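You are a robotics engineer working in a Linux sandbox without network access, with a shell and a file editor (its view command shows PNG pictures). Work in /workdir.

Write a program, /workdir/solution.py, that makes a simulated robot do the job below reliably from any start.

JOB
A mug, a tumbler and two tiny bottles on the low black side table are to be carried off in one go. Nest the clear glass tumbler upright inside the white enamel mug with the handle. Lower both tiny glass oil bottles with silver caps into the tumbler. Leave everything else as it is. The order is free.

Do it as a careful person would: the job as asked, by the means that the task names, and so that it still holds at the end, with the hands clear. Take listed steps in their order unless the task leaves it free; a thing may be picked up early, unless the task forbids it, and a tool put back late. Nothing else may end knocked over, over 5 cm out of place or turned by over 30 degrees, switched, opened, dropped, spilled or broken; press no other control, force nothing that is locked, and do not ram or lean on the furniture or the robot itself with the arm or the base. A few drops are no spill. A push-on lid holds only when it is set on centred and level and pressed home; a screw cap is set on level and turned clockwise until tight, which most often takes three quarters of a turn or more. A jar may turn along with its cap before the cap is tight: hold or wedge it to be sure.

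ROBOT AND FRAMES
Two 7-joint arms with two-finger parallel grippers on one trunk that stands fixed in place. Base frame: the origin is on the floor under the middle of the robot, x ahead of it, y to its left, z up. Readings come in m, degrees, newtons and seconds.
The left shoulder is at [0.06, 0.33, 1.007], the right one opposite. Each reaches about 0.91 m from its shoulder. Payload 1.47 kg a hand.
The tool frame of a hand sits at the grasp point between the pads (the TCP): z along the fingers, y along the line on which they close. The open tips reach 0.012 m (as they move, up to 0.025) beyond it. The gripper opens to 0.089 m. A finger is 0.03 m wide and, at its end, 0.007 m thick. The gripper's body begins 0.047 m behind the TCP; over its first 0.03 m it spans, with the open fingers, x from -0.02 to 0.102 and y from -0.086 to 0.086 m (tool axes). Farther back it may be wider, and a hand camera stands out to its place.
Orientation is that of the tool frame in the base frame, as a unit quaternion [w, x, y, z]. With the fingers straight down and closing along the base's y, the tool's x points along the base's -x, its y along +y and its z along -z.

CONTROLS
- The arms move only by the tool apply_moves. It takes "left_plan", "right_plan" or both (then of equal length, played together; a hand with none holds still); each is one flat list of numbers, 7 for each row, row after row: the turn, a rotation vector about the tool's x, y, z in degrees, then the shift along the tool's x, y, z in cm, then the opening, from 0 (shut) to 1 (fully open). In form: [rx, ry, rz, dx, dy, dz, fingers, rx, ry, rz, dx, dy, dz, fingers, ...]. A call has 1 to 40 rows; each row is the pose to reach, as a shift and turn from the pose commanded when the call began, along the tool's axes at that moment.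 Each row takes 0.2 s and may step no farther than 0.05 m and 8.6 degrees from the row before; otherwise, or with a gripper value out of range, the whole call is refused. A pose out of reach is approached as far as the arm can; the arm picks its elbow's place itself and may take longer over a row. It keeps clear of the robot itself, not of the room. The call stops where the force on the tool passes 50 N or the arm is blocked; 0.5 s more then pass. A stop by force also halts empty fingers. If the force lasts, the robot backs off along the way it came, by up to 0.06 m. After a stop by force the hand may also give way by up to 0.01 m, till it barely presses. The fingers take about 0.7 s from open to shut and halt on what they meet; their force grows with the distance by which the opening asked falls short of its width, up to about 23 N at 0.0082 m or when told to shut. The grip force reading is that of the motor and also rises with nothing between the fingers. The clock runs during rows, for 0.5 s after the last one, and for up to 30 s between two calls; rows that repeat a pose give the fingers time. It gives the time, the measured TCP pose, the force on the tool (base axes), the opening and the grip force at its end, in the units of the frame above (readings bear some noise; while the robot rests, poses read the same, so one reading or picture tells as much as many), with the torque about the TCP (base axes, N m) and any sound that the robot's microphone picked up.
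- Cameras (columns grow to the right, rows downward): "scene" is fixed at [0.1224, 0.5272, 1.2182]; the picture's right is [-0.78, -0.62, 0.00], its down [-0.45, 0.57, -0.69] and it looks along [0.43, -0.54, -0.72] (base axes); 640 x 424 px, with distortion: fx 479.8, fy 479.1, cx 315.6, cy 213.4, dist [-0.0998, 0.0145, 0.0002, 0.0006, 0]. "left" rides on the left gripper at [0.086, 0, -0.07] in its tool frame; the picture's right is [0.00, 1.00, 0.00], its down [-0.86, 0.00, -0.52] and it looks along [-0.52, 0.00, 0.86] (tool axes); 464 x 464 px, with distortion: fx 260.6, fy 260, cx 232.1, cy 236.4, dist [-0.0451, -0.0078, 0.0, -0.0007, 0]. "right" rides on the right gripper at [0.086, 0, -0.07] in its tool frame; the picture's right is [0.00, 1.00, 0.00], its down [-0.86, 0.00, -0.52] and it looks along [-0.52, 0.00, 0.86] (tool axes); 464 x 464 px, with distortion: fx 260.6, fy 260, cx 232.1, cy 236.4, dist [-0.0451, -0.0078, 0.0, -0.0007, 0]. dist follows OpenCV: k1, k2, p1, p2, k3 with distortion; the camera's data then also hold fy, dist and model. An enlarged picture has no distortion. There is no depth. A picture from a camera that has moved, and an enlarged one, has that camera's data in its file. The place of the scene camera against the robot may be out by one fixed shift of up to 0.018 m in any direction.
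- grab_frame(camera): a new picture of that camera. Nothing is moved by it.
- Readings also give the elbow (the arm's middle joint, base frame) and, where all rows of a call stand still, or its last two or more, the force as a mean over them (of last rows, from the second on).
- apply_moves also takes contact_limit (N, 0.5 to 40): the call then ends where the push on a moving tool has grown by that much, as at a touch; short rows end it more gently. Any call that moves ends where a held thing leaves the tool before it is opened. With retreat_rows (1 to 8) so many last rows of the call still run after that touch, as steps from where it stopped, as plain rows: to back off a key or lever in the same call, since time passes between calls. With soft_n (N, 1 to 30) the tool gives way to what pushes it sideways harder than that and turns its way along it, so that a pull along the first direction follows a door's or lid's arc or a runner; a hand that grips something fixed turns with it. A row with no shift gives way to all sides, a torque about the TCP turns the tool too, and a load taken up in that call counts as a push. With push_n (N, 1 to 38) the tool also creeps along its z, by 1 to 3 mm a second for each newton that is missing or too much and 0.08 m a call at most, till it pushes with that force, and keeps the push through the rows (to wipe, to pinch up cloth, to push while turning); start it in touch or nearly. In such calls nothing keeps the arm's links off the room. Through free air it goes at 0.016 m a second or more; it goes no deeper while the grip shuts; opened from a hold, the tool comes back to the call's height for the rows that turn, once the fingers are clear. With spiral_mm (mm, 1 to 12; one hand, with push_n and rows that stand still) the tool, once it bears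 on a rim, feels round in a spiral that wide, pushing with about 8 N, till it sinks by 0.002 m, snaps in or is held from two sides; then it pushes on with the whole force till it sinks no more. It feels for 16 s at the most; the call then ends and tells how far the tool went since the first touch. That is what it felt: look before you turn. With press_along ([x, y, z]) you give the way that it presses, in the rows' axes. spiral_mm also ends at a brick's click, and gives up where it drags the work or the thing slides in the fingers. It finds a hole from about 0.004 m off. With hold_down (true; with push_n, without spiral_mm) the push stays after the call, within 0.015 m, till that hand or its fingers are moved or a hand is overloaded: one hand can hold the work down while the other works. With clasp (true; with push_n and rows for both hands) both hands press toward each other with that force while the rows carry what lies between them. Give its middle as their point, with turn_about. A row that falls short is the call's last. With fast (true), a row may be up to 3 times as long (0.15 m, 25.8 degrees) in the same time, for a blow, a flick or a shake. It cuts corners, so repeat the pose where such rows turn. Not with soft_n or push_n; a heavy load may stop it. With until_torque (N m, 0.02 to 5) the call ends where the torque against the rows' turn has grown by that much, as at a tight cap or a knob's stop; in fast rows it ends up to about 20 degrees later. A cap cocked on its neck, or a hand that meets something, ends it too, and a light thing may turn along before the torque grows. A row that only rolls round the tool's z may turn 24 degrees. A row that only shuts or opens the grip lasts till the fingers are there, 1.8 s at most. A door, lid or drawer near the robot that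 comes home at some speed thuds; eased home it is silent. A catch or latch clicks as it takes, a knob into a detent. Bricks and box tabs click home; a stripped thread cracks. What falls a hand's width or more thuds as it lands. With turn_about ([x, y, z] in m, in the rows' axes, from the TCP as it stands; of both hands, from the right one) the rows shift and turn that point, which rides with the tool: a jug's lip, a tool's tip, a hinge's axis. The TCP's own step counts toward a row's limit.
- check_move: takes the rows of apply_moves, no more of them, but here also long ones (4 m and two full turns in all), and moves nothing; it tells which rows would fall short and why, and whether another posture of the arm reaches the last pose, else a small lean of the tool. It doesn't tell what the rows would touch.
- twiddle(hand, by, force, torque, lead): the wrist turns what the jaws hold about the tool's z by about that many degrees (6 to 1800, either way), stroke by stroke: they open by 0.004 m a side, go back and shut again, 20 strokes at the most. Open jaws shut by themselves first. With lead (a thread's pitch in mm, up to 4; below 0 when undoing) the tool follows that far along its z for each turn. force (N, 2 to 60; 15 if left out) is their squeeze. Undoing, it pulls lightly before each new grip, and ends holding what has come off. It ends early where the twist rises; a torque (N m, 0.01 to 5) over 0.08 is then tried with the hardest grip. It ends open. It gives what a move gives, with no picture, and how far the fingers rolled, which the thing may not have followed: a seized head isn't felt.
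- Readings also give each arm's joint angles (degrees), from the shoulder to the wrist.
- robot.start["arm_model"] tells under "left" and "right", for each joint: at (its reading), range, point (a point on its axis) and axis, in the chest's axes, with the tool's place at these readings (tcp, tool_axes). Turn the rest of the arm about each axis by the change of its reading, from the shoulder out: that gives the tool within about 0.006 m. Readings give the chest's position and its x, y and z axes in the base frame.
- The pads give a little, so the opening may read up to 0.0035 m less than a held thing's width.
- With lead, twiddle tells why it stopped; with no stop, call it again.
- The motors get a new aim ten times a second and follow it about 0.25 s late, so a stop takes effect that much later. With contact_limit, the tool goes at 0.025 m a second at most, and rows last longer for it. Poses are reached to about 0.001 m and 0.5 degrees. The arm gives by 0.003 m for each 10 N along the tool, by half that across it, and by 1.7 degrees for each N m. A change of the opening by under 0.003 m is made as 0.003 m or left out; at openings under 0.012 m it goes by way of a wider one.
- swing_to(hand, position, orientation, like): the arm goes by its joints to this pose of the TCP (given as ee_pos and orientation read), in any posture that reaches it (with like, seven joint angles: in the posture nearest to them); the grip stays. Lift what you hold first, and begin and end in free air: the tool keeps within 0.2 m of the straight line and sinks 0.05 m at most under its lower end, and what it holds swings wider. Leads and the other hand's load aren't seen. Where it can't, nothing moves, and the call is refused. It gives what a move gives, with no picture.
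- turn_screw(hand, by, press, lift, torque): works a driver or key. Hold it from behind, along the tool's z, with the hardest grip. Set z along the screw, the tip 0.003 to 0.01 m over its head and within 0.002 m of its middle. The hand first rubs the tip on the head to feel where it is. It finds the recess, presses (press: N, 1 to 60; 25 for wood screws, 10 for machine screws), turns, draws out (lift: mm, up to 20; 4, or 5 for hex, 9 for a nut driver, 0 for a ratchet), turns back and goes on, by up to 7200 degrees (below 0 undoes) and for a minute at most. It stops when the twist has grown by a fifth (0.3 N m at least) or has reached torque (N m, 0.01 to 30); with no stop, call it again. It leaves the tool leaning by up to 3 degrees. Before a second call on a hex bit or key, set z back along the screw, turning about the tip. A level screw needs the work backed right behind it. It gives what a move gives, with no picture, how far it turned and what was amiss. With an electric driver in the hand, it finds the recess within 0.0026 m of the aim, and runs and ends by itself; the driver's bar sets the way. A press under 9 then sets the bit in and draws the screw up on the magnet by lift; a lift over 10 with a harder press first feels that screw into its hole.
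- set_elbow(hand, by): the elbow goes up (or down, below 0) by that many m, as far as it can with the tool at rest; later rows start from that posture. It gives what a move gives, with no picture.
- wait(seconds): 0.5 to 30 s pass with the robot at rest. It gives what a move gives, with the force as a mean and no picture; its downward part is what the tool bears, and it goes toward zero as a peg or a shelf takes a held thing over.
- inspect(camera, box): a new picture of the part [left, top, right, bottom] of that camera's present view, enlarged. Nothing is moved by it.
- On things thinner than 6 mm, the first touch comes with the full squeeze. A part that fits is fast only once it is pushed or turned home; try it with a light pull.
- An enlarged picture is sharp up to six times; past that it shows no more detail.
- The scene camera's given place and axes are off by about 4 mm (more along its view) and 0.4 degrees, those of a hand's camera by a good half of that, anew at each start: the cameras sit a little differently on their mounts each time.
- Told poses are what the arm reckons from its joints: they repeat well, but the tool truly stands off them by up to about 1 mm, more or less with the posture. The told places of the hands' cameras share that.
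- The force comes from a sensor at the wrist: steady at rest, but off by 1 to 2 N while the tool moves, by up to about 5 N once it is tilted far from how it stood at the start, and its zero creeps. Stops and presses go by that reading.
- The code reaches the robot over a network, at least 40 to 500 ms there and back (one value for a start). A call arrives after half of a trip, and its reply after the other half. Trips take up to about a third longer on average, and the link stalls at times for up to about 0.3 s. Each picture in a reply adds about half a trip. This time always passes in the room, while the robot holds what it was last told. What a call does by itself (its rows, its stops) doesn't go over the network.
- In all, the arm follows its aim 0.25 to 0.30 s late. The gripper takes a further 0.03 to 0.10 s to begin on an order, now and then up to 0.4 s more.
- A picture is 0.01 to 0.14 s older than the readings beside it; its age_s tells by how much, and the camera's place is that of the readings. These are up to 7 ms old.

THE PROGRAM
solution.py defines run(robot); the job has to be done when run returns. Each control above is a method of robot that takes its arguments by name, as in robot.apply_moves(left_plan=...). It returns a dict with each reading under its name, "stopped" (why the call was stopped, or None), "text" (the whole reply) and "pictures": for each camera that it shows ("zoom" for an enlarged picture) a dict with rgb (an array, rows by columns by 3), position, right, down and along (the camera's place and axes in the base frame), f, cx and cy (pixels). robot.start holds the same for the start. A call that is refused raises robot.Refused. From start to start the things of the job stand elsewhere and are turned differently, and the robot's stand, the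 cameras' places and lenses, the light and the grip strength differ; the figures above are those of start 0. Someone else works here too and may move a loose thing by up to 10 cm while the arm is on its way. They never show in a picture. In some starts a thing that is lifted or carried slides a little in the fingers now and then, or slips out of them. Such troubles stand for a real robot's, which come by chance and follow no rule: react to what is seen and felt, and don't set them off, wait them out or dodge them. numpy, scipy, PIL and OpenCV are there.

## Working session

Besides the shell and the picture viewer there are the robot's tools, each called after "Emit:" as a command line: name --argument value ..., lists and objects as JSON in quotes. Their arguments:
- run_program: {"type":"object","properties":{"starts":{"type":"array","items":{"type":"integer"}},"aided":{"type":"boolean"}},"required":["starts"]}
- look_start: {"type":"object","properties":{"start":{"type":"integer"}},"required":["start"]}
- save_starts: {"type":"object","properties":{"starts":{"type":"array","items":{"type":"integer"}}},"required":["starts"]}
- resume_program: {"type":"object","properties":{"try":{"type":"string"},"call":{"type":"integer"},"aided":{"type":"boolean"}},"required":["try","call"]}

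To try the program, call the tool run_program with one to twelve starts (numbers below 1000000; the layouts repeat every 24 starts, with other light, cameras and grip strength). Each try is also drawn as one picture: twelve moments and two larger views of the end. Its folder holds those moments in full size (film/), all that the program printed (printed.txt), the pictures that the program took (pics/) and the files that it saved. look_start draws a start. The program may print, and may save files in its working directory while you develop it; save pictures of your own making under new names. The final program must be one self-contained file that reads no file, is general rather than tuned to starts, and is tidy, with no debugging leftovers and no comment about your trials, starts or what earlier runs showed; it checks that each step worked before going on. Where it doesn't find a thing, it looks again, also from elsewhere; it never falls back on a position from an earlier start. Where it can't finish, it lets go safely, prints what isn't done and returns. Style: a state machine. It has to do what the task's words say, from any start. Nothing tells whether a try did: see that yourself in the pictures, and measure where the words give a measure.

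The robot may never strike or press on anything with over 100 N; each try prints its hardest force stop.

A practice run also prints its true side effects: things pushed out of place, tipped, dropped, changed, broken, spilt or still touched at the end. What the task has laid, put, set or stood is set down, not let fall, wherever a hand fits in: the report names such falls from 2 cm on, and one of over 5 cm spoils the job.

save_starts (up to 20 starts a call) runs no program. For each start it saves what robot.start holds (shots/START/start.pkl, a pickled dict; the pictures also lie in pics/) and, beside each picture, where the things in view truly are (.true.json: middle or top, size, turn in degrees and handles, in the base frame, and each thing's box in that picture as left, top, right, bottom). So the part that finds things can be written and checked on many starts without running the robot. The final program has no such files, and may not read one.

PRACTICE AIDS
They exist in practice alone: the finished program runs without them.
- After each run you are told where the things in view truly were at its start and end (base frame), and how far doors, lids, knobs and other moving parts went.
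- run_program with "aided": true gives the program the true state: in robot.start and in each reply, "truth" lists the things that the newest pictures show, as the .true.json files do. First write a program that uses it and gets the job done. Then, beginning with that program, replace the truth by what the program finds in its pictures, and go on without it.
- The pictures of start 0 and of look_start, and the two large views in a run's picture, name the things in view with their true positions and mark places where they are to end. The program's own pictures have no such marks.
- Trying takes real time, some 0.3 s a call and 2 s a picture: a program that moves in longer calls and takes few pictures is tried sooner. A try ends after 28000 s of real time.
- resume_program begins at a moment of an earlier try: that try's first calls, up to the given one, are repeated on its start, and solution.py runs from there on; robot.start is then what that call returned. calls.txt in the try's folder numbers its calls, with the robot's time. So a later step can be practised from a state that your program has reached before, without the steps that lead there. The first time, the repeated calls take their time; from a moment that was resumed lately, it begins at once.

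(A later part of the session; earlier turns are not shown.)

```bash
cd /workdir; cat src/k_job*
```

```text
# ---------------------------------------------------------------- the job

ROOMY = 0.007           # a margin beyond which no better plan is looked for
SQUEEZE = 0.009         # asked under a thing's width for the full grip
TWISTS = (0, 13, 6.5, -6.5)
DEEPEST_TIPS = 0.0566   # how far the shut fingers fit into the tumbler; opened, they fit less far
OFF_MIDDLE = 0.017      # where a bottle stands in the tumbler
MOST_SETBACKS = 14
# Points on the table (x, y) that each hand looks at, and from which side (degrees from straight out).
SURVEY = {"left": ((0.30, 0.15, -100), (0.14, 0.14, 0), (0.20, 0.22, 100)),
          "right": ((0.35, 0.10, -100), (0.47, 0.10, 0), (0.42, 0.18, 100))}


@dataclass
class Transfer:
    """What is to be picked up, how it may be gripped and where it may go."""
    thing: Thing
    grasps: list            # tool poses
    width: float            # of the part that is gripped
    opening: float          # of the fingers while they close in and draw back
    carry_height: float     # of the thing's foot
    aims: object            # tool axes -> [(place for the thing's foot, merit of that place)]
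    finish: object          # the state that sets it down
    into: tuple = ()        # what it goes into, and what else is in there
    likings: object = 0.0   # added to the merits of the grasps
    # Filled in by planning:
    margin: float = -np.inf  # the least room that the plan leaves
    hand: Hand = None
    posture: np.ndarray = None
    grasp: Pose = None
    way: list = None        # from the lifted grasp to over the aim


@dataclass
class Load:
    """What a hand holds, its foot in the tool's frame and the opening on it."""
    thing: Thing
    offset: np.ndarray
    opening: float


class Job:
    """The state machine. Each state is a method that returns the next state, or None at the end."""

    def __init__(self, robot):
        readings = dict(robot.start)
        self.hands = [Hand(name, robot, readings) for name in ("left", "right")]
        self.things = the_things()
        self.mug, self.tumbler, self.tall, self.short = self.things[:4]
        self.room = Room(None, self.things)
        self.planner = Planner(self.room)
        self.sight = Sight(self.hands, self.room)
        self.transfer = None
        self.resting = set()
        self.setbacks = 0

    def run(self):
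        state = self.orient
        while state:
            try:
                state = state()
            except Trouble as trouble:
                print(f"{state.__name__}: {trouble}")
                self.setbacks += 1
                state = self.recover if self.setbacks < MOST_SETBACKS else self.give_up

    @property
    def hand(self):
        """The hand that does the present transfer."""
        return self.transfer.hand

    # ------------------------------------------------------------ states: looking and choosing

    def orient(self):
        views = []
        for hand in self.hands:
            hand.move(Pose(at_height(hand.pose.p, 0.96), hand.pose.R))
            views.append(hand.wide_view())
            rolled = hand.joints
            rolled[6] -= np.copysign(np.radians((160, 110, 60)[self.setbacks % 3]), rolled[6])
            hand.swing(rolled)
            views.append(hand.wide_view())
        self.sight.find_table(views)
        return self.survey

    def survey(self):
        views = []
        for hand in self.hands[::-1]:
            self.use(hand)
            hand.set_fingers(FULL_OPEN)
            for x, y, side in SURVEY[hand.name][::1 if hand.joints[6] < 0 else -1]:
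                self.go_to_viewpoint(hand, self.room.on_table(x, y), side + (0, 0, 35, -35)[self.setbacks % 4])
                views.append(hand.wide_view())
        self.sight.find_things(views)
        return self.check if self.sight.nested() else self.choose

    def choose(self):
        found = sorted((bottle for bottle in self.waiting() if bottle.foot is not None), key=lambda bottle: bottle.lying)
        if not self.sight.nested():
            options = [self.plan(self.nesting())]
        elif not found:
            return self.check
        else:
            options = []
            for bottle in found:
                options.append(self.plan(self.lowering(bottle)))
                if options[-1].margin < ROOMY:
                    options.append(self.plan(self.fetching(bottle)))
                if max(option.margin for option in options) > LEAST_GAP:
                    break
        best = max(options, key=lambda option: option.margin)
        if best.hand is None:
            raise Trouble(f"no hand can take the {best.thing.name} to where it belongs")
        self.transfer = best
        return self.approach

    def check(self):
        """The two rims show apart from aside; the bottles in the tumbler show from straight above."""
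        hand = self.go_to_look(self.tumbler.top, slant=33)
        self.confirm(hand, self.mug)
        if not self.sight.confirm(hand, self.tumbler):
            self.tumbler.foot = None
            raise Trouble("the tumbler is not seen in the mug")
        self.sight.look_into(self.go_to_look(self.tumbler.top))
        return self.search if self.waiting() else self.leave

    def search(self):
        """Look from close above at each place where a missing bottle may lie."""
        while self.sight.guesses:
            bottle, place = self.sight.guesses.pop(0)
            if bottle.foot is None and self.room.space(place, self.sight.bottles) > 0:
                self.sight.look_for_lying(self.go_to_look(place), bottle, place)
        if all(bottle.foot is None for bottle in self.waiting()):
            raise Trouble(f"the {self.waiting()[0].name} is not seen")
        return self.choose

    def leave(self):
        for hand in self.hands:
            self.rest(hand)
        print("The tumbler is nested in the mug and both bottles are in the tumbler.")
        return None

    # ------------------------------------------------------------ states: one transfer

    def approach(self):
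        transfer, hand, thing = self.transfer, self.hand, self.transfer.thing
        self.use(hand)
        self.swing(hand, transfer.posture)
        hand.asked = transfer.opening
        hand.move(transfer.grasp.backed(LOOK_BACK))
        foot, axis = thing.foot, thing.axis
        self.confirm(hand, thing)
        if flat_distance(thing.foot, foot) > 0.005 or thing.axis @ axis < 0.985:
            return self.choose
        transfer.grasp = transfer.grasp.shifted(thing.foot - foot)
        return self.grip

    def grip(self):
        transfer, hand, thing = self.transfer, self.hand, self.transfer.thing
        hand.settle(transfer.grasp.backed(LOOK_BACK - 0.01))
        if hand.feel(transfer.grasp, 0.005, 4.0):
            raise Trouble(f"the fingers met something on their way to the {thing.name}")
        hand.settle(transfer.grasp)
        hand.set_fingers(transfer.width - SQUEEZE)
        if not -0.0045 < hand.opening - transfer.width < 0.002:
            raise Trouble(f"the fingers did not close on the {thing.name} as they should")
        hand.load = Load(thing, hand.pose.to_local(thing.foot), hand.opening)
        hand.move(Pose(at_height(transfer.grasp.p, transfer.way[0].p[2]), transfer.grasp.R), 0.012)
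        return self.carry

    def carry(self):
        transfer, hand = self.transfer, self.hand
        hand.travel(transfer.way[1:])
        hand.move(transfer.way[-1])
        return transfer.finish if self.aim_confirmed() else self.seek

    def seek(self):
        """The mug is not where it was: look for it from here, then from where the load was taken."""
        transfer, hand = self.transfer, self.hand
        self.setbacks += 1
        for way in (transfer.way[-1:], transfer.way[::-1]):
            hand.travel(way)
            if self.setbacks < MOST_SETBACKS and self.sight.find_mug_again(hand):
                joints = self.planner.postures(hand, way[-1].p[None], way[-1].R[None], hand_spheres(0.0),
                                               swivel=transfer.posture[2])[0][0]
                onward = self.route(hand, transfer, way[-1], joints, hand.load.offset)[0]
                if onward:
                    hand.travel(onward)
                    transfer.way = transfer.way[:len(transfer.way) + 1 - len(way)] + onward
                    if self.aim_confirmed():
                        return transfer.finish
                    break
        raise Trouble("the mug is not where it was")

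    def seat(self):
        """Neither the tumbler nor the mug is quite round, so the tumbler sinks deepest at some turns only."""
        hand, foot = self.hand, self.mug.foot + NESTED_FOOT * UP
        seats, loose = [self.placing(foot, twist) for twist in TWISTS], (WEDGE + 0.005) * UP
        hand.settle(seats[0].shifted((self.mug.mark[1] - NESTED_FOOT + 0.004) * UP))
        free = hand.weigh()
        if hand.feel(seats[0].shifted(loose), 0.003, 4.0):
            raise Trouble("the tumbler does not go into the mug")

        def sink(seat):
            hand.settle(seat.shifted(loose))
            hand.creep(seat.p[2] + 0.004, free)
            return hand.pose.p[2] - seat.p[2]

        heights = []
        for seat in seats:
            heights.append(sink(seat))
            if heights[-1] < 0.007:
                break
            hand.move(seat.shifted(loose))
            for _ in range(10):     # the mug may cling to the tumbler for a moment
                if hand.weigh() > free - LIGHT_TOUCH / 2:
                    break
        else:
            sink(seats[np.argmin(heights)])
        hand.follow(poses_between(hand.pose, hand.pose.shifted(-0.010 * UP), 0.001, 2), contact_limit=5.0)
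        self.let_go(FULL_OPEN)
        self.confirm(hand, self.tumbler)
        self.confirm(hand, self.mug)
        return self.choose

    def stand(self):
        self.set_down()
        self.confirm(self.hand, self.transfer.thing)
        return self.choose

    def lower(self):
        transfer, hand = self.transfer, self.hand
        floor = self.placing(transfer.aims(hand.pose.R)[0][0])
        deepest = self.tumbler.top[2] - DEEPEST_TIPS + 0.6 * transfer.width + tip_reach(hand.opening)
        hand.settle(Pose(at_height(floor.p, hand.pose.p[2]), floor.R))
        if not hand.feel(Pose(at_height(floor.p, max(floor.p[2] + 0.006, deepest)), floor.R), 0.003, 3.0):
            hand.creep(max(floor.p[2] - 0.005, deepest), hand.weigh())
        self.let_go(transfer.width + 0.005)
        hand.asked = FULL_OPEN
        hand.move(hand.pose.backed(0.05))
        return self.check

    # ------------------------------------------------------------ states: after a setback

    def recover(self):
        if self.room.table is None:
            return self.orient
        self.clear_hand()
        return self.survey

    def give_up(self):
        try:
            self.clear_hand()
            for hand in self.hands if self.room.table else ():
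                self.rest(hand)
        except Trouble as trouble:
            print(f"give_up: {trouble}")
        undone = ["nesting the tumbler in the mug"] * (not self.sight.nested())
        undone += [f"lowering the {bottle.name} into the tumbler" for bottle in self.waiting()]
        print("Not done:", "; ".join(undone) or "the last check")
        return None

    def clear_hand(self):
        """Break off the transfer: put back what is held, open the fingers and draw back."""
        if self.transfer is None:
            return
        transfer, hand = self.transfer, self.hand
        if hand.load:
            hand.move(Pose(at_height(hand.pose.p, transfer.way[0].p[2]), hand.pose.R), 0.005)
            here = np.argmin([flat_distance(pose.p, hand.pose.p) + 0.002 * angle_between(pose.R, hand.pose.R)
                              for pose in transfer.way])
            hand.move(transfer.way[here])
            hand.travel(transfer.way[here::-1])
            self.set_down()
        elif hand.asked < transfer.width + 0.001:
            hand.set_fingers(transfer.opening)
            hand.move(hand.pose.backed(LOOK_BACK), 0.01)
        self.transfer = None

    # ------------------------------------------------------------ what is where

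    def waiting(self):
        """The bottles that are not in the tumbler yet."""
        return [bottle for bottle in (self.tall, self.short) if not bottle.within(self.tumbler, 0.035)]

    def confirm(self, hand, thing):
        if not self.sight.confirm(hand, thing):
            raise Trouble(f"the {thing.name} is not where it was")

    def aim_confirmed(self):
        """Whether the vessels that the load goes into are where they were."""
        return all(self.sight.confirm(self.hand, vessel) for vessel in (self.mug, self.tumbler)
                   if vessel in self.transfer.into)

    def nearest_hand(self, point):
        return min(self.hands, key=lambda hand: flat_distance(hand.arm.shoulder, point))

    # ------------------------------------------------------------ the transfers

    def nesting(self):
        """The transfer of the tumbler, taken by its outside, into the mug."""
        slants = list(itertools.product(range(0, 360, 10), (0, -12, 12)))
        grasps = [Pose(self.tumbler.top - 0.023 * UP, tool_axes(*slant)).backed(tip_reach(0.079)) for slant in slants]
        return Transfer(self.tumbler, grasps, 0.080, FULL_OPEN, self.mug.top[2] + 0.014,
                        lambda R: [(self.mug.foot + NESTED_FOOT * UP, 0.0)], self.seat, (self.mug,),
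                        np.array([-0.003 * bool(tilt) for _, tilt in slants]))

    def fetching(self, bottle):
        """The transfer of a bottle, taken by its body with slanted fingers, to a free spot."""
        if bottle.lying:
            slants = itertools.product(bearing(bottle.axis) + np.array([0, 180]), (0, 15, 30, 45), (0, 12, -12))
            attitudes = [turn(bottle.axis, roll) @ tool_axes(yaw, tilt) for yaw, tilt, roll in slants]
            grasps = [Pose(bottle.foot + (0.003 + np.abs(R[2, :2]) @ [0.013, 0.02]) * UP, R).backed(tip_reach(0.024))
                      for R in attitudes]
        else:
            grasps = [Pose(bottle.foot + bottle.body_grip * UP, tool_axes(yaw, tilt)).backed(tip_reach(0.024) - 0.008)
                      for yaw in range(0, 360, 5) for tilt in (35, 45, 55)]
        spots = self.free_spots(bottle)
        return Transfer(bottle, grasps, 0.024, 0.033, TABLE_TOP + 0.012, lambda R: spots, self.stand)

    def lowering(self, bottle):
        """The transfer of a bottle, taken from above, to one side of the tumbler, clear of the other bottle."""
        if bottle.lying:
            yaws, tips, width, off_middle = bearing(bottle.axis) + np.array([0, 180]), 0.006, 0.024, 0.026 - bottle.length / 2
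        else:
            yaws, tips, width, off_middle = np.arange(0, 360, 15), bottle.cap_grip, 0.016, OFF_MIDDLE
        other = self.tall if bottle is self.short else self.short
        side = 1 if bottle is self.short else -1
        second = other not in self.waiting()

        def astray(yaw):
            """By how many degrees a tool at this yaw misses the side that the other bottle leaves free."""
            return second * np.abs((yaw - bearing(side * (self.tumbler.foot - other.foot)) + 180) % 360 - 180)

        def aims(R):
            yaw = bearing(R[:, 0])
            return [(self.tumbler.foot + GLASS_FLOOR * UP + side * off_middle * heading(yaw), -6e-4 * astray(yaw))]

        tcp = bottle.foot + (tips + tip_reach(width)) * UP
        grasps = [Pose(tcp - 0.4 * side * off_middle * heading(yaw), tool_axes(yaw)) for yaw in yaws]
        return Transfer(bottle, grasps, width, 0.034, self.tumbler.top[2] + 0.012, aims, self.lower,
                        (self.tumbler, self.mug) + (other,) * second, -6e-4 * np.maximum(astray(yaws) - 75, 0))

    def free_spots(self, bottle):
        """Bare places on the table that the hand which reaches the tumbler can reach from above."""
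        spots = np.array([self.room.on_table(x, y) for x in np.arange(0.05, 0.5, 0.025)
                          for y in np.arange(0.055, 0.2, 0.025)])
        space = np.minimum(self.sight.bare_around(spots), self.room.space(spots, self.things) - 0.015)
        spots, space = spots[space > 0.025], space[space > 0.025]
        hand = self.nearest_hand(self.tumbler.foot)
        poses = [Pose(spot + 0.047 * UP, tool_axes(yaw)) for spot in spots for yaw in range(0, 360, 30)]
        merit = self.planner.approaches(hand, poses, hand_spheres(0.034), (bottle,))[0].reshape(len(spots), -1).max(1)
        liking = merit + 0.2 * np.minimum(space, 0.05) + 0.1 * np.minimum(self.room.from_edge(spots), 0.1)
        return [(spots[k], liking[k]) for k in np.flatnonzero(merit > ROOMY + 0.004)]

    def route(self, hand, transfer, start, joints, offset):
        """The level way from the lifted pose to over the best aim, and the least margin on it."""
        thing = transfer.thing
        finals, wishes = [], []
        for spin in range(-SPINS, SPINS + 1, 15):
            R = turn(UP, spin) @ start.R
            for foot, wish in transfer.aims(R):
                finals.append(Pose(foot - R @ offset, R))
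                wishes.append(wish)
        merits = wishes + self.planner.approaches(hand, finals, hand_spheres(transfer.opening),
                                                  (thing, *transfer.into), joints[2])[0]
        possible = np.flatnonzero(merits > -np.inf)
        if not len(possible):
            return None, -np.inf
        goals = [Pose(at_height(finals[k].p, start.p[2]), finals[k].R) for k in possible]
        shape = np.vstack([hand_spheres(transfer.width), thing.spheres(Pose(thing.foot - start.R @ offset, start.R))])
        return self.planner.level_way(hand, start, joints, goals, merits[possible], shape, (thing,))

    def plan(self, transfer):
        """Settle on the hand and the grasp that leave the most room over the whole transfer."""
        thing, options = transfer.thing, []
        for hand, swivel in itertools.product(self.hands, (0.0, 0.4, -0.4, 0.75, -0.75)):
            merit, joints = self.planner.approaches(hand, transfer.grasps, hand_spheres(transfer.opening),
                                                    (thing,), swivel)
            liking = transfer.likings - 0.0005 * np.abs(joints - hand.joints).max(1) - 0.004 * abs(swivel)
            options += [(merit[k] + liking[k], merit[k], hand, transfer.grasps[k], joints[k])
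                        for k in np.argsort(-merit - liking)[:3] if merit[k] > -np.inf]
        for _, merit, hand, grasp, joints in sorted(options, key=lambda option: -option[0]):
            if merit > transfer.margin + 0.002:
                lifted = grasp.shifted((transfer.carry_height - thing.foot[2]) * UP)
                there, reached = hand.arm.solve(lifted.p[None], lifted.R[None], joints[None], held=2)
                if reached[0]:
                    way, margin = self.route(hand, transfer, lifted, there[0], grasp.to_local(thing.foot))
                    if min(merit, margin) > transfer.margin:
                        transfer.margin, transfer.way = min(merit, margin), [lifted, *way]
                        transfer.hand, transfer.grasp, transfer.posture = hand, grasp, joints
            if transfer.margin > ROOMY:
                break
        return transfer

    # ------------------------------------------------------------ moving the empty hand

    def swing(self, hand, joints):
        other = self.hands[hand is self.hands[0]]
        shape = hand_spheres(hand.opening)
        if self.planner.gaps(hand, hand.joints[None], shape)[0] < SWING_GAP:
            ends, gap = self.planner.ways_out(hand, hand.joints[None], shape)
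            if gap[0] > -np.inf:
                hand.move(hand.arm.pose(ends[0]))
        way = self.planner.swing_way(hand, joints, other)
        if way is None:
            raise Trouble(f"no clear way for the {hand.name} arm")
        self.resting.discard(hand)
        for goal in way:
            start = hand.joints
            if np.abs(goal - start).max() > 0.02:
                pieces = int(np.abs(goal - start)[:6].max() / np.radians(60)) + 1
                for k in range(1, pieces + 1):
                    hand.swing(start + (goal - start) * k / pieces)

    def swing_to_best(self, hand, poses, wishes):
        p, R = np.array([pose.p for pose in poses]), np.array([pose.R for pose in poses])
        joints, gap = self.planner.postures(hand, p, R, hand_spheres(FULL_OPEN))
        merit = np.where(gap > SWING_GAP, np.minimum(gap, 2 * SWING_GAP) + wishes, -np.inf)
        if not np.isfinite(merit.max()):
            raise Trouble(f"the {hand.name} hand finds no free pose")
        self.swing(hand, joints[merit.argmax()])

    def rest(self, hand):
        if hand not in self.resting:
            wish = 0 if hand.name == "left" else -30
            yaws = wish + np.arange(-45, 46, 15)
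            poses = [Pose(at_height(hand.arm.shoulder + 0.31 * heading(yaw), 0.95), tool_axes(yaw)) for yaw in yaws]
            self.swing_to_best(hand, poses, -1e-5 * np.abs(yaws - wish))
            self.resting.add(hand)

    def use(self, hand):
        """Get the other hand out of the way."""
        self.rest(self.hands[hand is self.hands[0]])

    def go_to_viewpoint(self, hand, target, side):
        """Look down on a point, with the camera turned by about `side` from straight out."""
        poses, wishes = [], []
        for off, tilt, distance in itertools.product(range(-60, 61, 15), (10, 20, 30, 40, 50), (0.38, 0.44, 0.5)):
            R = tool_axes(bearing(target - hand.arm.shoulder) + side + off, tilt)
            poses.append(Pose(target - R @ (hand.camera.p + distance * hand.camera.R[:, 2]), R))
            wishes.append(-2e-4 * (abs(off) + abs(tilt - 25)) - 0.1 * distance)
        self.swing_to_best(hand, poses, np.array(wishes))

    def go_to_look(self, target, slant=0):
        """Bring the nearer hand's camera close over a point, `slant` degrees aside. Returns that hand."""
        hand = self.nearest_hand(target)
        self.use(hand)
        poses, wishes = [], []
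        for yaw, tilt, distance in itertools.product(range(0, 360, 15), range(0, 35 - slant, 15), (0.2, 0.3, 0.4)):
            R = tool_axes(yaw, tilt)
            eye = target - distance * tool_axes(yaw, -slant)[:, 2]
            poses.append(Pose(eye - R @ hand.camera.p, R))
            wishes.append(-1e-4 * angle_between(R, hand.pose.R) - 0.3 * distance)
        self.swing_to_best(hand, poses, np.array(wishes))
        return hand

    # ------------------------------------------------------------ setting down

    def placing(self, foot, twist=0.0):
        """The tool's pose that brings the load's foot to this place, with the load upright."""
        grasp, hand = self.transfer.grasp, self.hand
        R = turn(UP, bearing((hand.pose.R @ grasp.R.T)[:, 0]) + twist) @ grasp.R
        return Pose(foot - R @ hand.load.offset, R)

    def set_down(self):
        """Stand the load on the table right under the hand."""
        hand = self.hand
        down = self.placing(at_height(hand.pose.to_base(hand.load.offset), TABLE_TOP))
        if not (hand.feel(down.shifted(0.004 * UP), 0.003, 4.0) or hand.creep(down.p[2] - 0.006, hand.weigh())):
            print(f"the {hand.load.thing.name} is let go without a touch")
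        self.let_go(self.transfer.opening)

    def let_go(self, opening):
        hand = self.hand
        hand.load.thing.foot = hand.pose.to_base(hand.load.offset)
        hand.load = None
        hand.set_fingers(opening)
        hand.move(hand.pose.backed(LOOK_BACK), 0.01)


def run(robot):
    Job(robot).run()
```

```bash
cd /workdir; cat src/e_view* src/f_table* src/g_cues* src/j_sight*
```

```text
# ---------------------------------------------------------------- pictures

class View:
    """One picture from a hand's camera, with the pose that the tool had."""

    def __init__(self, picture, hand):
        self.rgb = np.asarray(picture["rgb"], np.float32)
        self.focal = np.array([picture["f"], picture.get("fy", picture["f"])])
        self.centre = np.array([picture["cx"], picture["cy"]])
        self.dist = np.array(picture.get("dist", np.zeros(5)), float)
        self.hand, self.tool = hand, hand.pose
        self.light = np.log(self.rgb.mean(2) + 12.0)
        self.visible = self._not_behind_gripper()

    @property
    def camera(self):
        return self.tool.carrying(self.hand.camera)

    def pixels(self, points):
        return self.project(self.camera.to_local(points))

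    def project(self, local):
        depth = np.maximum(local[..., 2], 1e-3)
        x, y = local[..., 0] / depth, local[..., 1] / depth
        k1, k2, p1, p2, _ = self.dist
        r = np.minimum(x * x + y * y, 2.5)
        gain = 1 + k1 * r + k2 * r * r
        bent = [x * gain + 2 * p1 * x * y + p2 * (r + 2 * x * x),
                y * gain + p1 * (r + 2 * y * y) + 2 * p2 * x * y]
        return np.stack(bent, -1) * self.focal + self.centre

    def _not_behind_gripper(self):
        mask = np.ones(self.light.shape, np.uint8)
        tip, half = tip_reach(self.hand.opening) + 0.002, self.hand.opening / 2
        parts = [[(x, y, z) for x in (-0.024, 0.026) for y in (-0.06, 0.06) for z in (-0.046, -0.08)]]
        finger = [(half - 0.002, tip), (half + 0.010, tip), (half + 0.012, tip - 0.035), (half - 0.002, tip - 0.06)]
        joint = [(half, tip - 0.036), (half + 0.018, tip - 0.036), (half + 0.042, tip - 0.066), (half, tip - 0.066)]
        parts += [[(x, side * y, z) for x in (-0.018, 0.018) for y, z in shape]
                  for shape in (finger, joint) for side in (-1, 1)]
        for part in parts:
            corners = np.clip(self.pixels(self.tool.to_base(part)), -4000, 4000).astype(np.int32)
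            cv2.fillConvexPoly(mask, cv2.convexHull(corners), 0)
        return mask.astype(np.float32)

    def tint(self, *weights):
        """A weighted sum of the logarithms of red, green and blue."""
        return np.log(self.rgb + 12.0) @ np.float32(weights)

    def sample(self, image, points):
        """An image's values at a grid of points, and 1 or 0 for whether those are in sight."""
        px = np.clip(self.pixels(points), -50, 5000)
        return read(image, px), np.float32(read(self.visible, px, cv2.BORDER_CONSTANT) > 0.99)

    def around(self, image, patch, z, groups):
        """An image's values at groups of level offsets from every cell of a patch at height z: for each
        group an array (offsets, rows, columns), and lastly one that tells where the last group is in sight."""
        values, seen = self.sample(image, patch.widened(np.linalg.norm(groups, axis=-1).max()).at(z))
        values = cv2.GaussianBlur(values, (0, 0), 0.00025 / patch.cell)
        middles = (np.array(values.shape[::-1]) - 1) / 2 + (groups @ patch.frame.R)[..., :2] / patch.cell

        def shifted(layer, group):
            return np.array([cv2.getRectSubPix(layer, patch.size, tuple(middle)) for middle in group])

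        return [shifted(values, group) for group in middles] + [shifted(seen, middles[-1])]

    def rings(self, image, patch, z, radii, count=48):
        """The same for circles round the cells."""
        return self.around(image, patch, z, np.multiply.outer(radii, heading(np.arange(count) * 360 / count)))


class Patch:
    """A level grid of points; pictures are resampled on it, so level circles look round."""

    def __init__(self, frame, low, high, cell):
        self.frame, self.low, self.high, self.cell = frame, np.array(low, float), np.array(high, float), cell
        u, v = np.meshgrid(*(np.arange(a, b + cell / 2, cell) for a, b in zip(low, high)))
        self.flat = frame.to_base(np.stack([u, v, np.zeros_like(u)], -1))
        self.size = u.shape[::-1]

    @classmethod
    def around(cls, point, half, cell):
        return cls(Pose(at_height(point, 0), np.eye(3)), (-half, -half), (half, half), cell)

    def widened(self, by):
        by = (by // self.cell + 2) * self.cell
        return Patch(self.frame, self.low - by, self.high + by, self.cell)

    def at(self, z):
        return self.flat + z * UP

    def read(self, layer, points):
        """A map on this grid, read at a grid of points."""
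        return read(layer, (self.frame.to_local(points)[..., :2] - self.low) / self.cell)

    def best(self, scores, z):
        """The highest value of a map on this grid, and its point at height z."""
        cell = np.unravel_index(scores.argmax(), scores.shape)
        return float(scores[cell]), self.flat[cell] + z * UP

    def best_of(self, maps, z):
        """The same for a stack of maps, and which of them it is in."""
        layer = maps.max((1, 2)).argmax()
        return (*self.best(maps[layer], z), layer)

    def peaks(self, scores, z, apart, count):
        """Several high values of a map that lie well apart, with their points, the highest first."""
        found = [self.best(scores, z)]
        while len(found) < count:
            scores = np.where(flat_distance(self.flat, found[-1][1]) > apart, scores, -np.inf)
            found.append(self.best(scores, z))
        return found


def read(image, pixels, border=cv2.BORDER_REPLICATE):
    return cv2.remap(np.float32(image), np.float32(pixels), None, cv2.INTER_LINEAR, borderMode=border)


def squash(value, knee):
    """Limit a contrast to between -1 and 1, so that a few strong edges cannot outvote a whole shape."""
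    return value / (np.abs(value) + knee)


def calibrate(hand, views):
    """Correct the camera's place on the hand so that the open fingers lie where its pictures show them."""
    lens = views[0]
    ends = np.concatenate([(FINGER_EDGES + [0, FULL_OPEN / 2, 0]) * [1, side, 1] for side in (1, -1)])
    ends[len(FINGER_EDGES):] = ends[len(FINGER_EDGES):, ::-1].copy()
    points = hand.camera.to_local(np.linspace(ends[:, 0], ends[:, 1], 9))
    along = unit(lens.project(points[-1]) - lens.project(points[0]))
    smooth = cv2.GaussianBlur(np.mean([view.rgb.mean(2) for view in views], 0), (0, 0), 1.0)
    outward = np.tile(along[:, ::-1] * [-1, 1], (len(points), 1))
    cube = np.array(list(itertools.product(np.linspace(-1, 1, 21), repeat=3))) * [1, 1, 1.6]
    shift = np.zeros(3)
    for span in (0.008, 0.0012, 0.0003):
        shifts = shift + span * cube
        px = lens.project(points.reshape(-1, 3) - shifts[:, None])
        fit = squash(read(smooth, px + outward) - read(smooth, px - outward), 30).mean(1)
        shift = shifts[fit.argmax()]
    if fit.max() < 0.12:
        raise Trouble(f"the {hand.name} camera does not make out its fingers")
    hand.camera = Pose(hand.camera.to_base(shift), hand.camera.R)


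# ---------------------------------------------------------------- finding the table

def table_maps(views, patch):
    """For each cell at the table's height: the two components of a sharp step toward lighter ground, and
    how much lighter than the dark table top it is. Views count the more, the steeper they look down."""
    points = patch.at(TABLE_TOP)
    total, weights = np.zeros_like(points) + [0, 0, 0.025], 0.05
    for view in views:
        light, seen = view.sample(view.light, points)
        weight = seen * unit(view.camera.p - points)[..., 2] ** 4
        if weight.max() > 0.13:
            slope = np.dstack(np.gradient(cv2.GaussianBlur(light, (0, 0), 1.0))[::-1])
            slope /= np.linalg.norm(slope, axis=2, keepdims=True) + 0.05
            lighter = np.clip(2 * (light - np.percentile(light[weight > 0.13], 15)) - 0.3, 0, 1)
            total += weight[..., None] * np.dstack([slope - cv2.GaussianBlur(slope, (0, 0), 4.0), lighter])
            weights = weights + weight[..., None]
    return total / weights


def table_fits(views, guess, span, twists, cell):
    """Frames of the table (origin under its front left corner, x along its front) within `span` of a guess,
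    each with how well it sets a dark top against lighter ground: (fit, frame), the best first."""
    (width, depth), band = TABLE_SIZE, 0.048
    border = span + band + np.radians(twists.max()) * (0.6 + span)
    ground = Patch(guess, (-border, -border), (width + border, depth + border), cell)
    maps, size = table_maps(views, ground), round(2 * span / cell) + 1

    def mean(layer, x, y, across, deep):
        """For each place of the corner, the mean of a layer over a rectangle in the table's frame."""
        means = cv2.blur(layer, (int(across / cell) + 1, int(deep / cell) + 1), anchor=(0, 0))
        return means[round((y + band) / cell):, round((x + band) / cell):][:size, :size]

    fits = []
    for twist in twists:
        spin = turn(UP, twist)
        corners = Patch(Pose(guess.p, spin @ guess.R), (-span, -span), (span, span), cell)
        area = Patch(corners.frame, corners.low - band, corners.high + TABLE_SIZE + band, cell)
        rightward, backward, lighter = cv2.split(ground.read(maps, area.flat) @ np.float32(spin))
        front, rear = 0.7 * width, 0.4 * width      # as far as these edges stand free
        edges = mean(backward, 0, depth, rear, 0) / 2 - mean(backward, 0, 0, front, 0) - mean(rightward, 0, 0, 0, depth)
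        bands = (mean(lighter, 0, -band, front, band) - mean(lighter, 0, 0, front, band)
                 + mean(lighter, -band, 0, band, depth) - mean(lighter, 0, 0, band, depth)
                 + (mean(lighter, 0, depth, rear, band) - mean(lighter, 0, depth - band, rear, band)) / 2)
        fit = edges + (bands - mean(lighter, 0, 0, width, depth / 2)) / 2
        fits += [(value, Pose(corner, corners.frame.R)) for value, corner in corners.peaks(fit, 0, 0.06, 2)]
    return sorted(fits, key=lambda pair: -pair[0])


# ---------------------------------------------------------------- what the things look like
# Each cue tells, for the cells of a patch, how much a view looks like a thing's mark at height z.

def blue_rim(view, patch, z):
    inner, on, outer, seen = view.rings(view.tint(-0.5, -0.5, 1), patch, z, (0.040, 0.043, 0.046))
    return (seen * squash(on - (inner + outer) / 2 - 0.3 * np.abs(inner - outer), 0.08)).mean(0)


def glass_line(view, patch, z):
    """From afar, the tumbler's rim is one dark line. The map is widened, as views differ on its place."""
    inner, on, outer, seen = view.rings(view.light, patch, z, (0.0367, 0.0397, 0.0427))
    line = (seen * squash((inner + outer) / 2 - on - 0.15 * np.abs(inner - outer), 0.03)).mean(0)
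    return cv2.GaussianBlur(np.maximum(ndimage.maximum_filter(line, 5) - 0.2, 0), (0, 0), 1.0)


def glass_edges(view, patch, z):
    """From near, the rim shows both edges of the wall."""
    *circles, seen = view.rings(view.light, patch, z, (0.0371, 0.0379, 0.0397, 0.0405))
    return (seen * squash(np.abs(np.subtract(circles[::2], circles[1::2])), 0.06)).mean((0, 1))


def cap_spot(view, patch, z):
    """From afar, a cap is a light spot with little else that is light around it."""
    *circles, seen = view.rings(view.light, patch, z, (0.0038, 0.010, 0.015), 16)
    inner, middle, outer = np.sort(circles, 1)
    return seen.min(0) * np.maximum(squash(inner[1] - np.maximum(middle[-6], outer[-2]), 0.3), 0)


def cap_edge(view, patch, z):
    inner, outer, seen = view.rings(view.light, patch, z, (0.0059, 0.0075))
    return (seen * squash(inner - outer, 0.5)).mean(0)


def along_bottle(view, patch, z, bottle, yaws, points):
    """The light at points (from its bottom toward its cap, sideways) of a lying bottle, for each cell
    that its middle may be on and each way that it may point; and lastly where they are in sight."""
    points = np.pad(points, ((0, 0), (0, 1))) - [bottle.length / 2, 0, 0]
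    *light, seen = view.around(view.light, patch, z, np.stack([points @ turn(UP, yaw).T for yaw in yaws], 1))
    return np.array(light), seen


def lying_blur(view, patch, z, bottle, yaws):
    """From afar, a lying bottle is a faintly light body with a small bright cap at one end."""
    edges = np.array([(along, side * bottle.radius) for along in np.linspace(0.004, bottle.neck - 0.007, 3)
                      for side in (-1, 1)] + [(0, 0)])
    outward = 0.003 * np.array([(0, -1), (0, 1)] * 3 + [(-1, 0)])
    round_cap = np.vstack([0.002 * heading([90, -90]), 0.0125 * heading(np.arange(0, 360, 22.5))])[:, :2]
    points = np.vstack([edges - outward, edges + outward, round_cap + [(bottle.neck + bottle.length) / 2, 0]])
    light, seen = along_bottle(view, patch, z, bottle, yaws, points)
    inner, outer, on, beside = np.split(light, [7, 14, 16])
    body = np.sort(squash(inner - outer, 0.15), 0)[:4].mean(0)
    cap = squash(on.mean(0) - np.maximum(np.sort(beside, 0)[-2], inner.mean(0)), 0.3)
    return seen * np.sqrt(np.maximum(body, 0) * np.maximum(cap, 0))


def lying_edges(view, patch, z, bottle, yaws):
    """From near, the sides of its body and of its cap are straight edges, lighter or darker than the ground."""
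    sides = [(along, bottle.radius) for along in np.linspace(0.001, 0.77 * bottle.neck, 6)]
    sides += [(along, 0.0073) for along in np.linspace(bottle.neck + 0.002, bottle.length - 0.001, 3)]
    points = [(along, side * (off + step)) for step in (-0.0008, 0.0008) for along, off in sides for side in (-1, 1)]
    light, seen = along_bottle(view, patch, z, bottle, yaws, points)
    inner, outer = light.reshape(2, len(sides), 2, *seen.shape)
    steps = squash(inner - outer, 0.1)
    body, cap = (np.abs(part.mean(0)) - part.std(0) for part in np.split(steps, [6]))
    return seen * (0.7 * body.min(0) + 0.3 * cap.mean(0))


def wooden_knob(view, patch, z):
    tan = view.tint(1.5, 0, -1)
    inner, outer, _ = view.rings(tan, patch, z, (0.005, 0.02), 12)
    spot = np.maximum(squash(inner.min(0) - np.sort(outer, 0)[-4], 0.3), 0) - 0.15
    return cv2.GaussianBlur(spot * view.sample(tan, patch.at(z))[1], (0, 0), 0.003 / patch.cell)


def lighter_than_table(views, patch, z):
    """For each view, how much lighter than the table top it is toward the cells at height z (NaN out of sight)."""
    layers = []
    for view in views:
        top, in_sight = view.sample(view.light, patch.at(TABLE_TOP))
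        if in_sight.any():
            light, seen = view.sample(view.light, patch.at(z))
            layers.append(np.where(seen > 0, light - np.percentile(top[in_sight > 0], 30), np.nan))
    return np.array(layers)


def white_column(views, patch, heights):
    """How much of the vertical over each cell is light from every side."""
    layers = np.clip([lighter_than_table(views, patch, z) / 0.7 for z in heights], 0, 1)
    share = (np.nansum(layers, 1) / (np.isfinite(layers).sum(1) + 0.5)).mean(0)
    return cv2.GaussianBlur(share ** 4, (0, 0), 0.008 / patch.cell)


# ---------------------------------------------------------------- keeping track of the things

class Sight:
    """Keeps the room up to date from the pictures that the hands take."""

    def __init__(self, hands, room):
        self.hands, self.room = hands, room
        self.mug, self.tumbler, *self.bottles, self.tube, self.massager = room.things
        self.first_views = [hand.first_view for hand in hands]      # kept until the first survey
        self.bare = None            # a patch and, on it, the distance to anything that lies on the table
        self.guesses = []           # (bottle, place) where the last survey hints at a lying bottle

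    def find_table(self, views):
        self.first_views += views
        within_reach = Pose(np.array([0.3, 0.15, 0.0]), turn(UP, -45))
        fits = table_fits(self.first_views, within_reach, 0.4, np.linspace(-30, 30, 51), 0.004)
        best, table = fits[0]
        rival = next(fit for fit, frame in fits if flat_distance(frame.p, table.p) > 0.06)
        if best < max(0.45, 1.12 * rival):
            raise Trouble("the table cannot be made out")
        self.room.table = table

    def find_things(self, views):
        if self.first_views:
            views = self.first_views + views
            for hand in self.hands:
                calibrate(hand, [view for view in views if view.hand is hand])
            self.room.table = table_fits(views, self.room.table, 0.03, np.linspace(-3, 3, 25), 0.0015)[0][1]
            self.first_views = []
        fine, medium, coarse = (Patch(self.room.table, (0, 0), (TABLE_SIZE[0], 0.33), cell)
                                for cell in (0.00125, 0.002, 0.003))
        self.find_obstacles(views, coarse)
        self.find_vessels(views, fine)
        self.find_standing_bottles(views, fine)
        self.guess_lying_bottles(views, medium)

    def find_obstacles(self, views, patch):
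        column = white_column(views, patch, TABLE_TOP + np.linspace(0.02, 0.14, 5))
        knob = sum(wooden_knob(view, patch, TABLE_TOP + self.massager.mark[1]) for view in views)
        for thing, scores, least in ((self.tube, column, 0.62), (self.massager, knob, 0.9)):
            score, foot = patch.best(scores, TABLE_TOP)
            if score > least:
                thing.foot = foot
            elif thing.foot is None:
                raise Trouble(f"the {thing.name} is not seen")
        cluttered = (lighter_than_table(views, patch, TABLE_TOP + 0.005) < 0.35).mean(0) < 0.15
        self.bare = patch, ndimage.distance_transform_edt(~cluttered) * patch.cell

    def find_vessels(self, views, patch):
        """A tumbler that is not on the table may be in the mug, which only a close look can tell."""
        mug, tumbler = self.mug, self.tumbler
        score, foot = patch.best(sum(blue_rim(view, patch, TABLE_TOP + mug.mark[1]) for view in views), TABLE_TOP)
        if score < 0.2:
            raise Trouble("the mug is not seen")
        self.move_mug(foot)
        free = self.room.space(patch.flat, (mug, self.tube, self.massager)) > 0.025
        rims = sum(glass_line(view, patch, TABLE_TOP + tumbler.mark[1]) for view in views)
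        score, foot = patch.best(rims * free, TABLE_TOP)
        tumbler.foot = foot if score > 0.3 else mug.foot + NESTED_FOOT * UP

    def find_standing_bottles(self, views, patch):
        """A cap also shows, more weakly, at the height of the other one, so the strongest go first."""
        free = (self.room.space(patch.flat, ()) > 0.005) & (flat_distance(patch.flat, self.mug.foot) > 0.09)
        found = []
        for bottle in self.bottles:
            spots = sum(cap_spot(view, patch, TABLE_TOP + bottle.length) for view in views)
            found += [(*peak, bottle) for peak in patch.peaks(spots * free, TABLE_TOP, 0.02, 2)]
            if not bottle.within(self.tumbler, 0.035):
                bottle.foot = None
        taken = {}
        for score, foot, bottle in sorted(found, key=lambda entry: -entry[0]):
            if score > 1.5 and bottle not in taken and all(flat_distance(foot, other) > 0.02 for other in taken.values()):
                taken[bottle] = bottle.foot = foot
                bottle.axis = UP

    def guess_lying_bottles(self, views, patch):
        self.guesses = []
        for bottle in (bottle for bottle in self.bottles if bottle.foot is None):
            maps = sum(lying_blur(view, patch, TABLE_TOP + bottle.radius, bottle, range(0, 360, 15)) for view in views)
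            free = self.room.space(patch.flat, (self.mug, self.tumbler)) > 0.008
            peaks = patch.peaks(maps.max(0) * free, TABLE_TOP, 0.03, 3)
            self.guesses += [(bottle, foot) for score, foot in peaks if score > 0.9]

    def nested(self):
        return self.tumbler.within(self.mug, 0.008)

    def move_mug(self, foot):
        """What is in the mug goes with it."""
        for thing in (self.tumbler, *self.bottles):
            if thing.within(self.mug, 0.035):
                thing.foot = thing.foot + foot - self.mug.foot
        self.mug.foot = foot

    def confirm(self, hand, thing):
        """Take a close look at a thing and correct its place. Tells whether it is about where it was."""
        if thing.lying:
            return self.look_for_lying(hand, thing, thing.foot)
        view = hand.close_view(thing.top, thing.mark[0] + 0.025)
        patch = Patch.around(thing.foot, 0.013, 0.0004)
        cue, least = {self.mug: (blue_rim, 0.3), self.tumbler: (glass_edges, 0.2)}.get(thing, (cap_edge, 0.25))
        rises = NESTED_FEET if thing is self.tumbler and self.nested() else [0.0]
        maps = np.array([cue(view, patch, TABLE_TOP + rise + thing.mark[1]) for rise in rises])
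        score, foot, layer = patch.best_of(maps - np.median(maps), TABLE_TOP)
        if score < least or flat_distance(foot, thing.foot) > 0.012:
            return False
        thing.foot = foot + rises[layer] * UP
        return True

    def look_for_lying(self, hand, bottle, place, span=0.013):
        """Whether the bottle lies within `span` of a place, clear of the other one; if so, note how."""
        view = hand.close_view(place + bottle.radius * UP, span + bottle.length / 2 + 0.01)
        patch, yaws = Patch.around(place, span, 0.0005), np.arange(0, 360, 3)
        other = [thing for thing in self.bottles if thing is not bottle and not thing.lying]
        free = (flat_distance(patch.flat, place) < span) & (self.room.space(patch.flat, other) > 0.005)
        maps = lying_edges(view, patch, place[2] + bottle.radius, bottle, yaws)
        score, foot, layer = patch.best_of(maps * free, place[2])
        if score > 0.34:
            bottle.foot, bottle.axis = foot, heading(yaws[layer])
        return score > 0.34

    def find_mug_again(self, hand):
        patch = Patch.around(self.mug.foot, 0.13, 0.00125)
        score, foot = patch.best(blue_rim(hand.wide_view(), patch, self.mug.top[2]), TABLE_TOP)
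        if score > 0.14:
            self.move_mug(foot)
        return score > 0.14

    def look_into(self, hand):
        """From straight above, find the bottles that are or may be in the tumbler."""
        floor = self.tumbler.foot + GLASS_FLOOR * UP
        patch = Patch.around(floor, 0.027, 0.0004)
        scores = cap_edge(hand.close_view(self.tumbler.top, 0.05), patch, floor[2] + 0.04)
        scores *= flat_distance(patch.flat, floor) < 0.027
        caps = [foot for score, foot in patch.peaks(scores, floor[2], 0.015, 2) if score > 0.24]
        inside = [bottle for bottle in self.bottles if bottle.within(self.tumbler, 0.035)]
        lost = [bottle for bottle in self.bottles if bottle.foot is None]
        for bottle in sorted(inside, key=lambda bottle: bottle.lying) + lost:
            if caps:
                caps.sort(key=lambda foot: flat_distance(foot, bottle.foot) if bottle in inside else 0)
                bottle.foot, bottle.axis = caps.pop(0), UP
            elif not self.look_for_lying(hand, bottle, floor, 0.036 - bottle.length / 2):
                bottle.foot = None

    def bare_around(self, spots):
        """The distances from spots on the table to anything that lay there at the last survey."""
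        patch, distance = self.bare
        return patch.read(distance, spots[None])[0]
```

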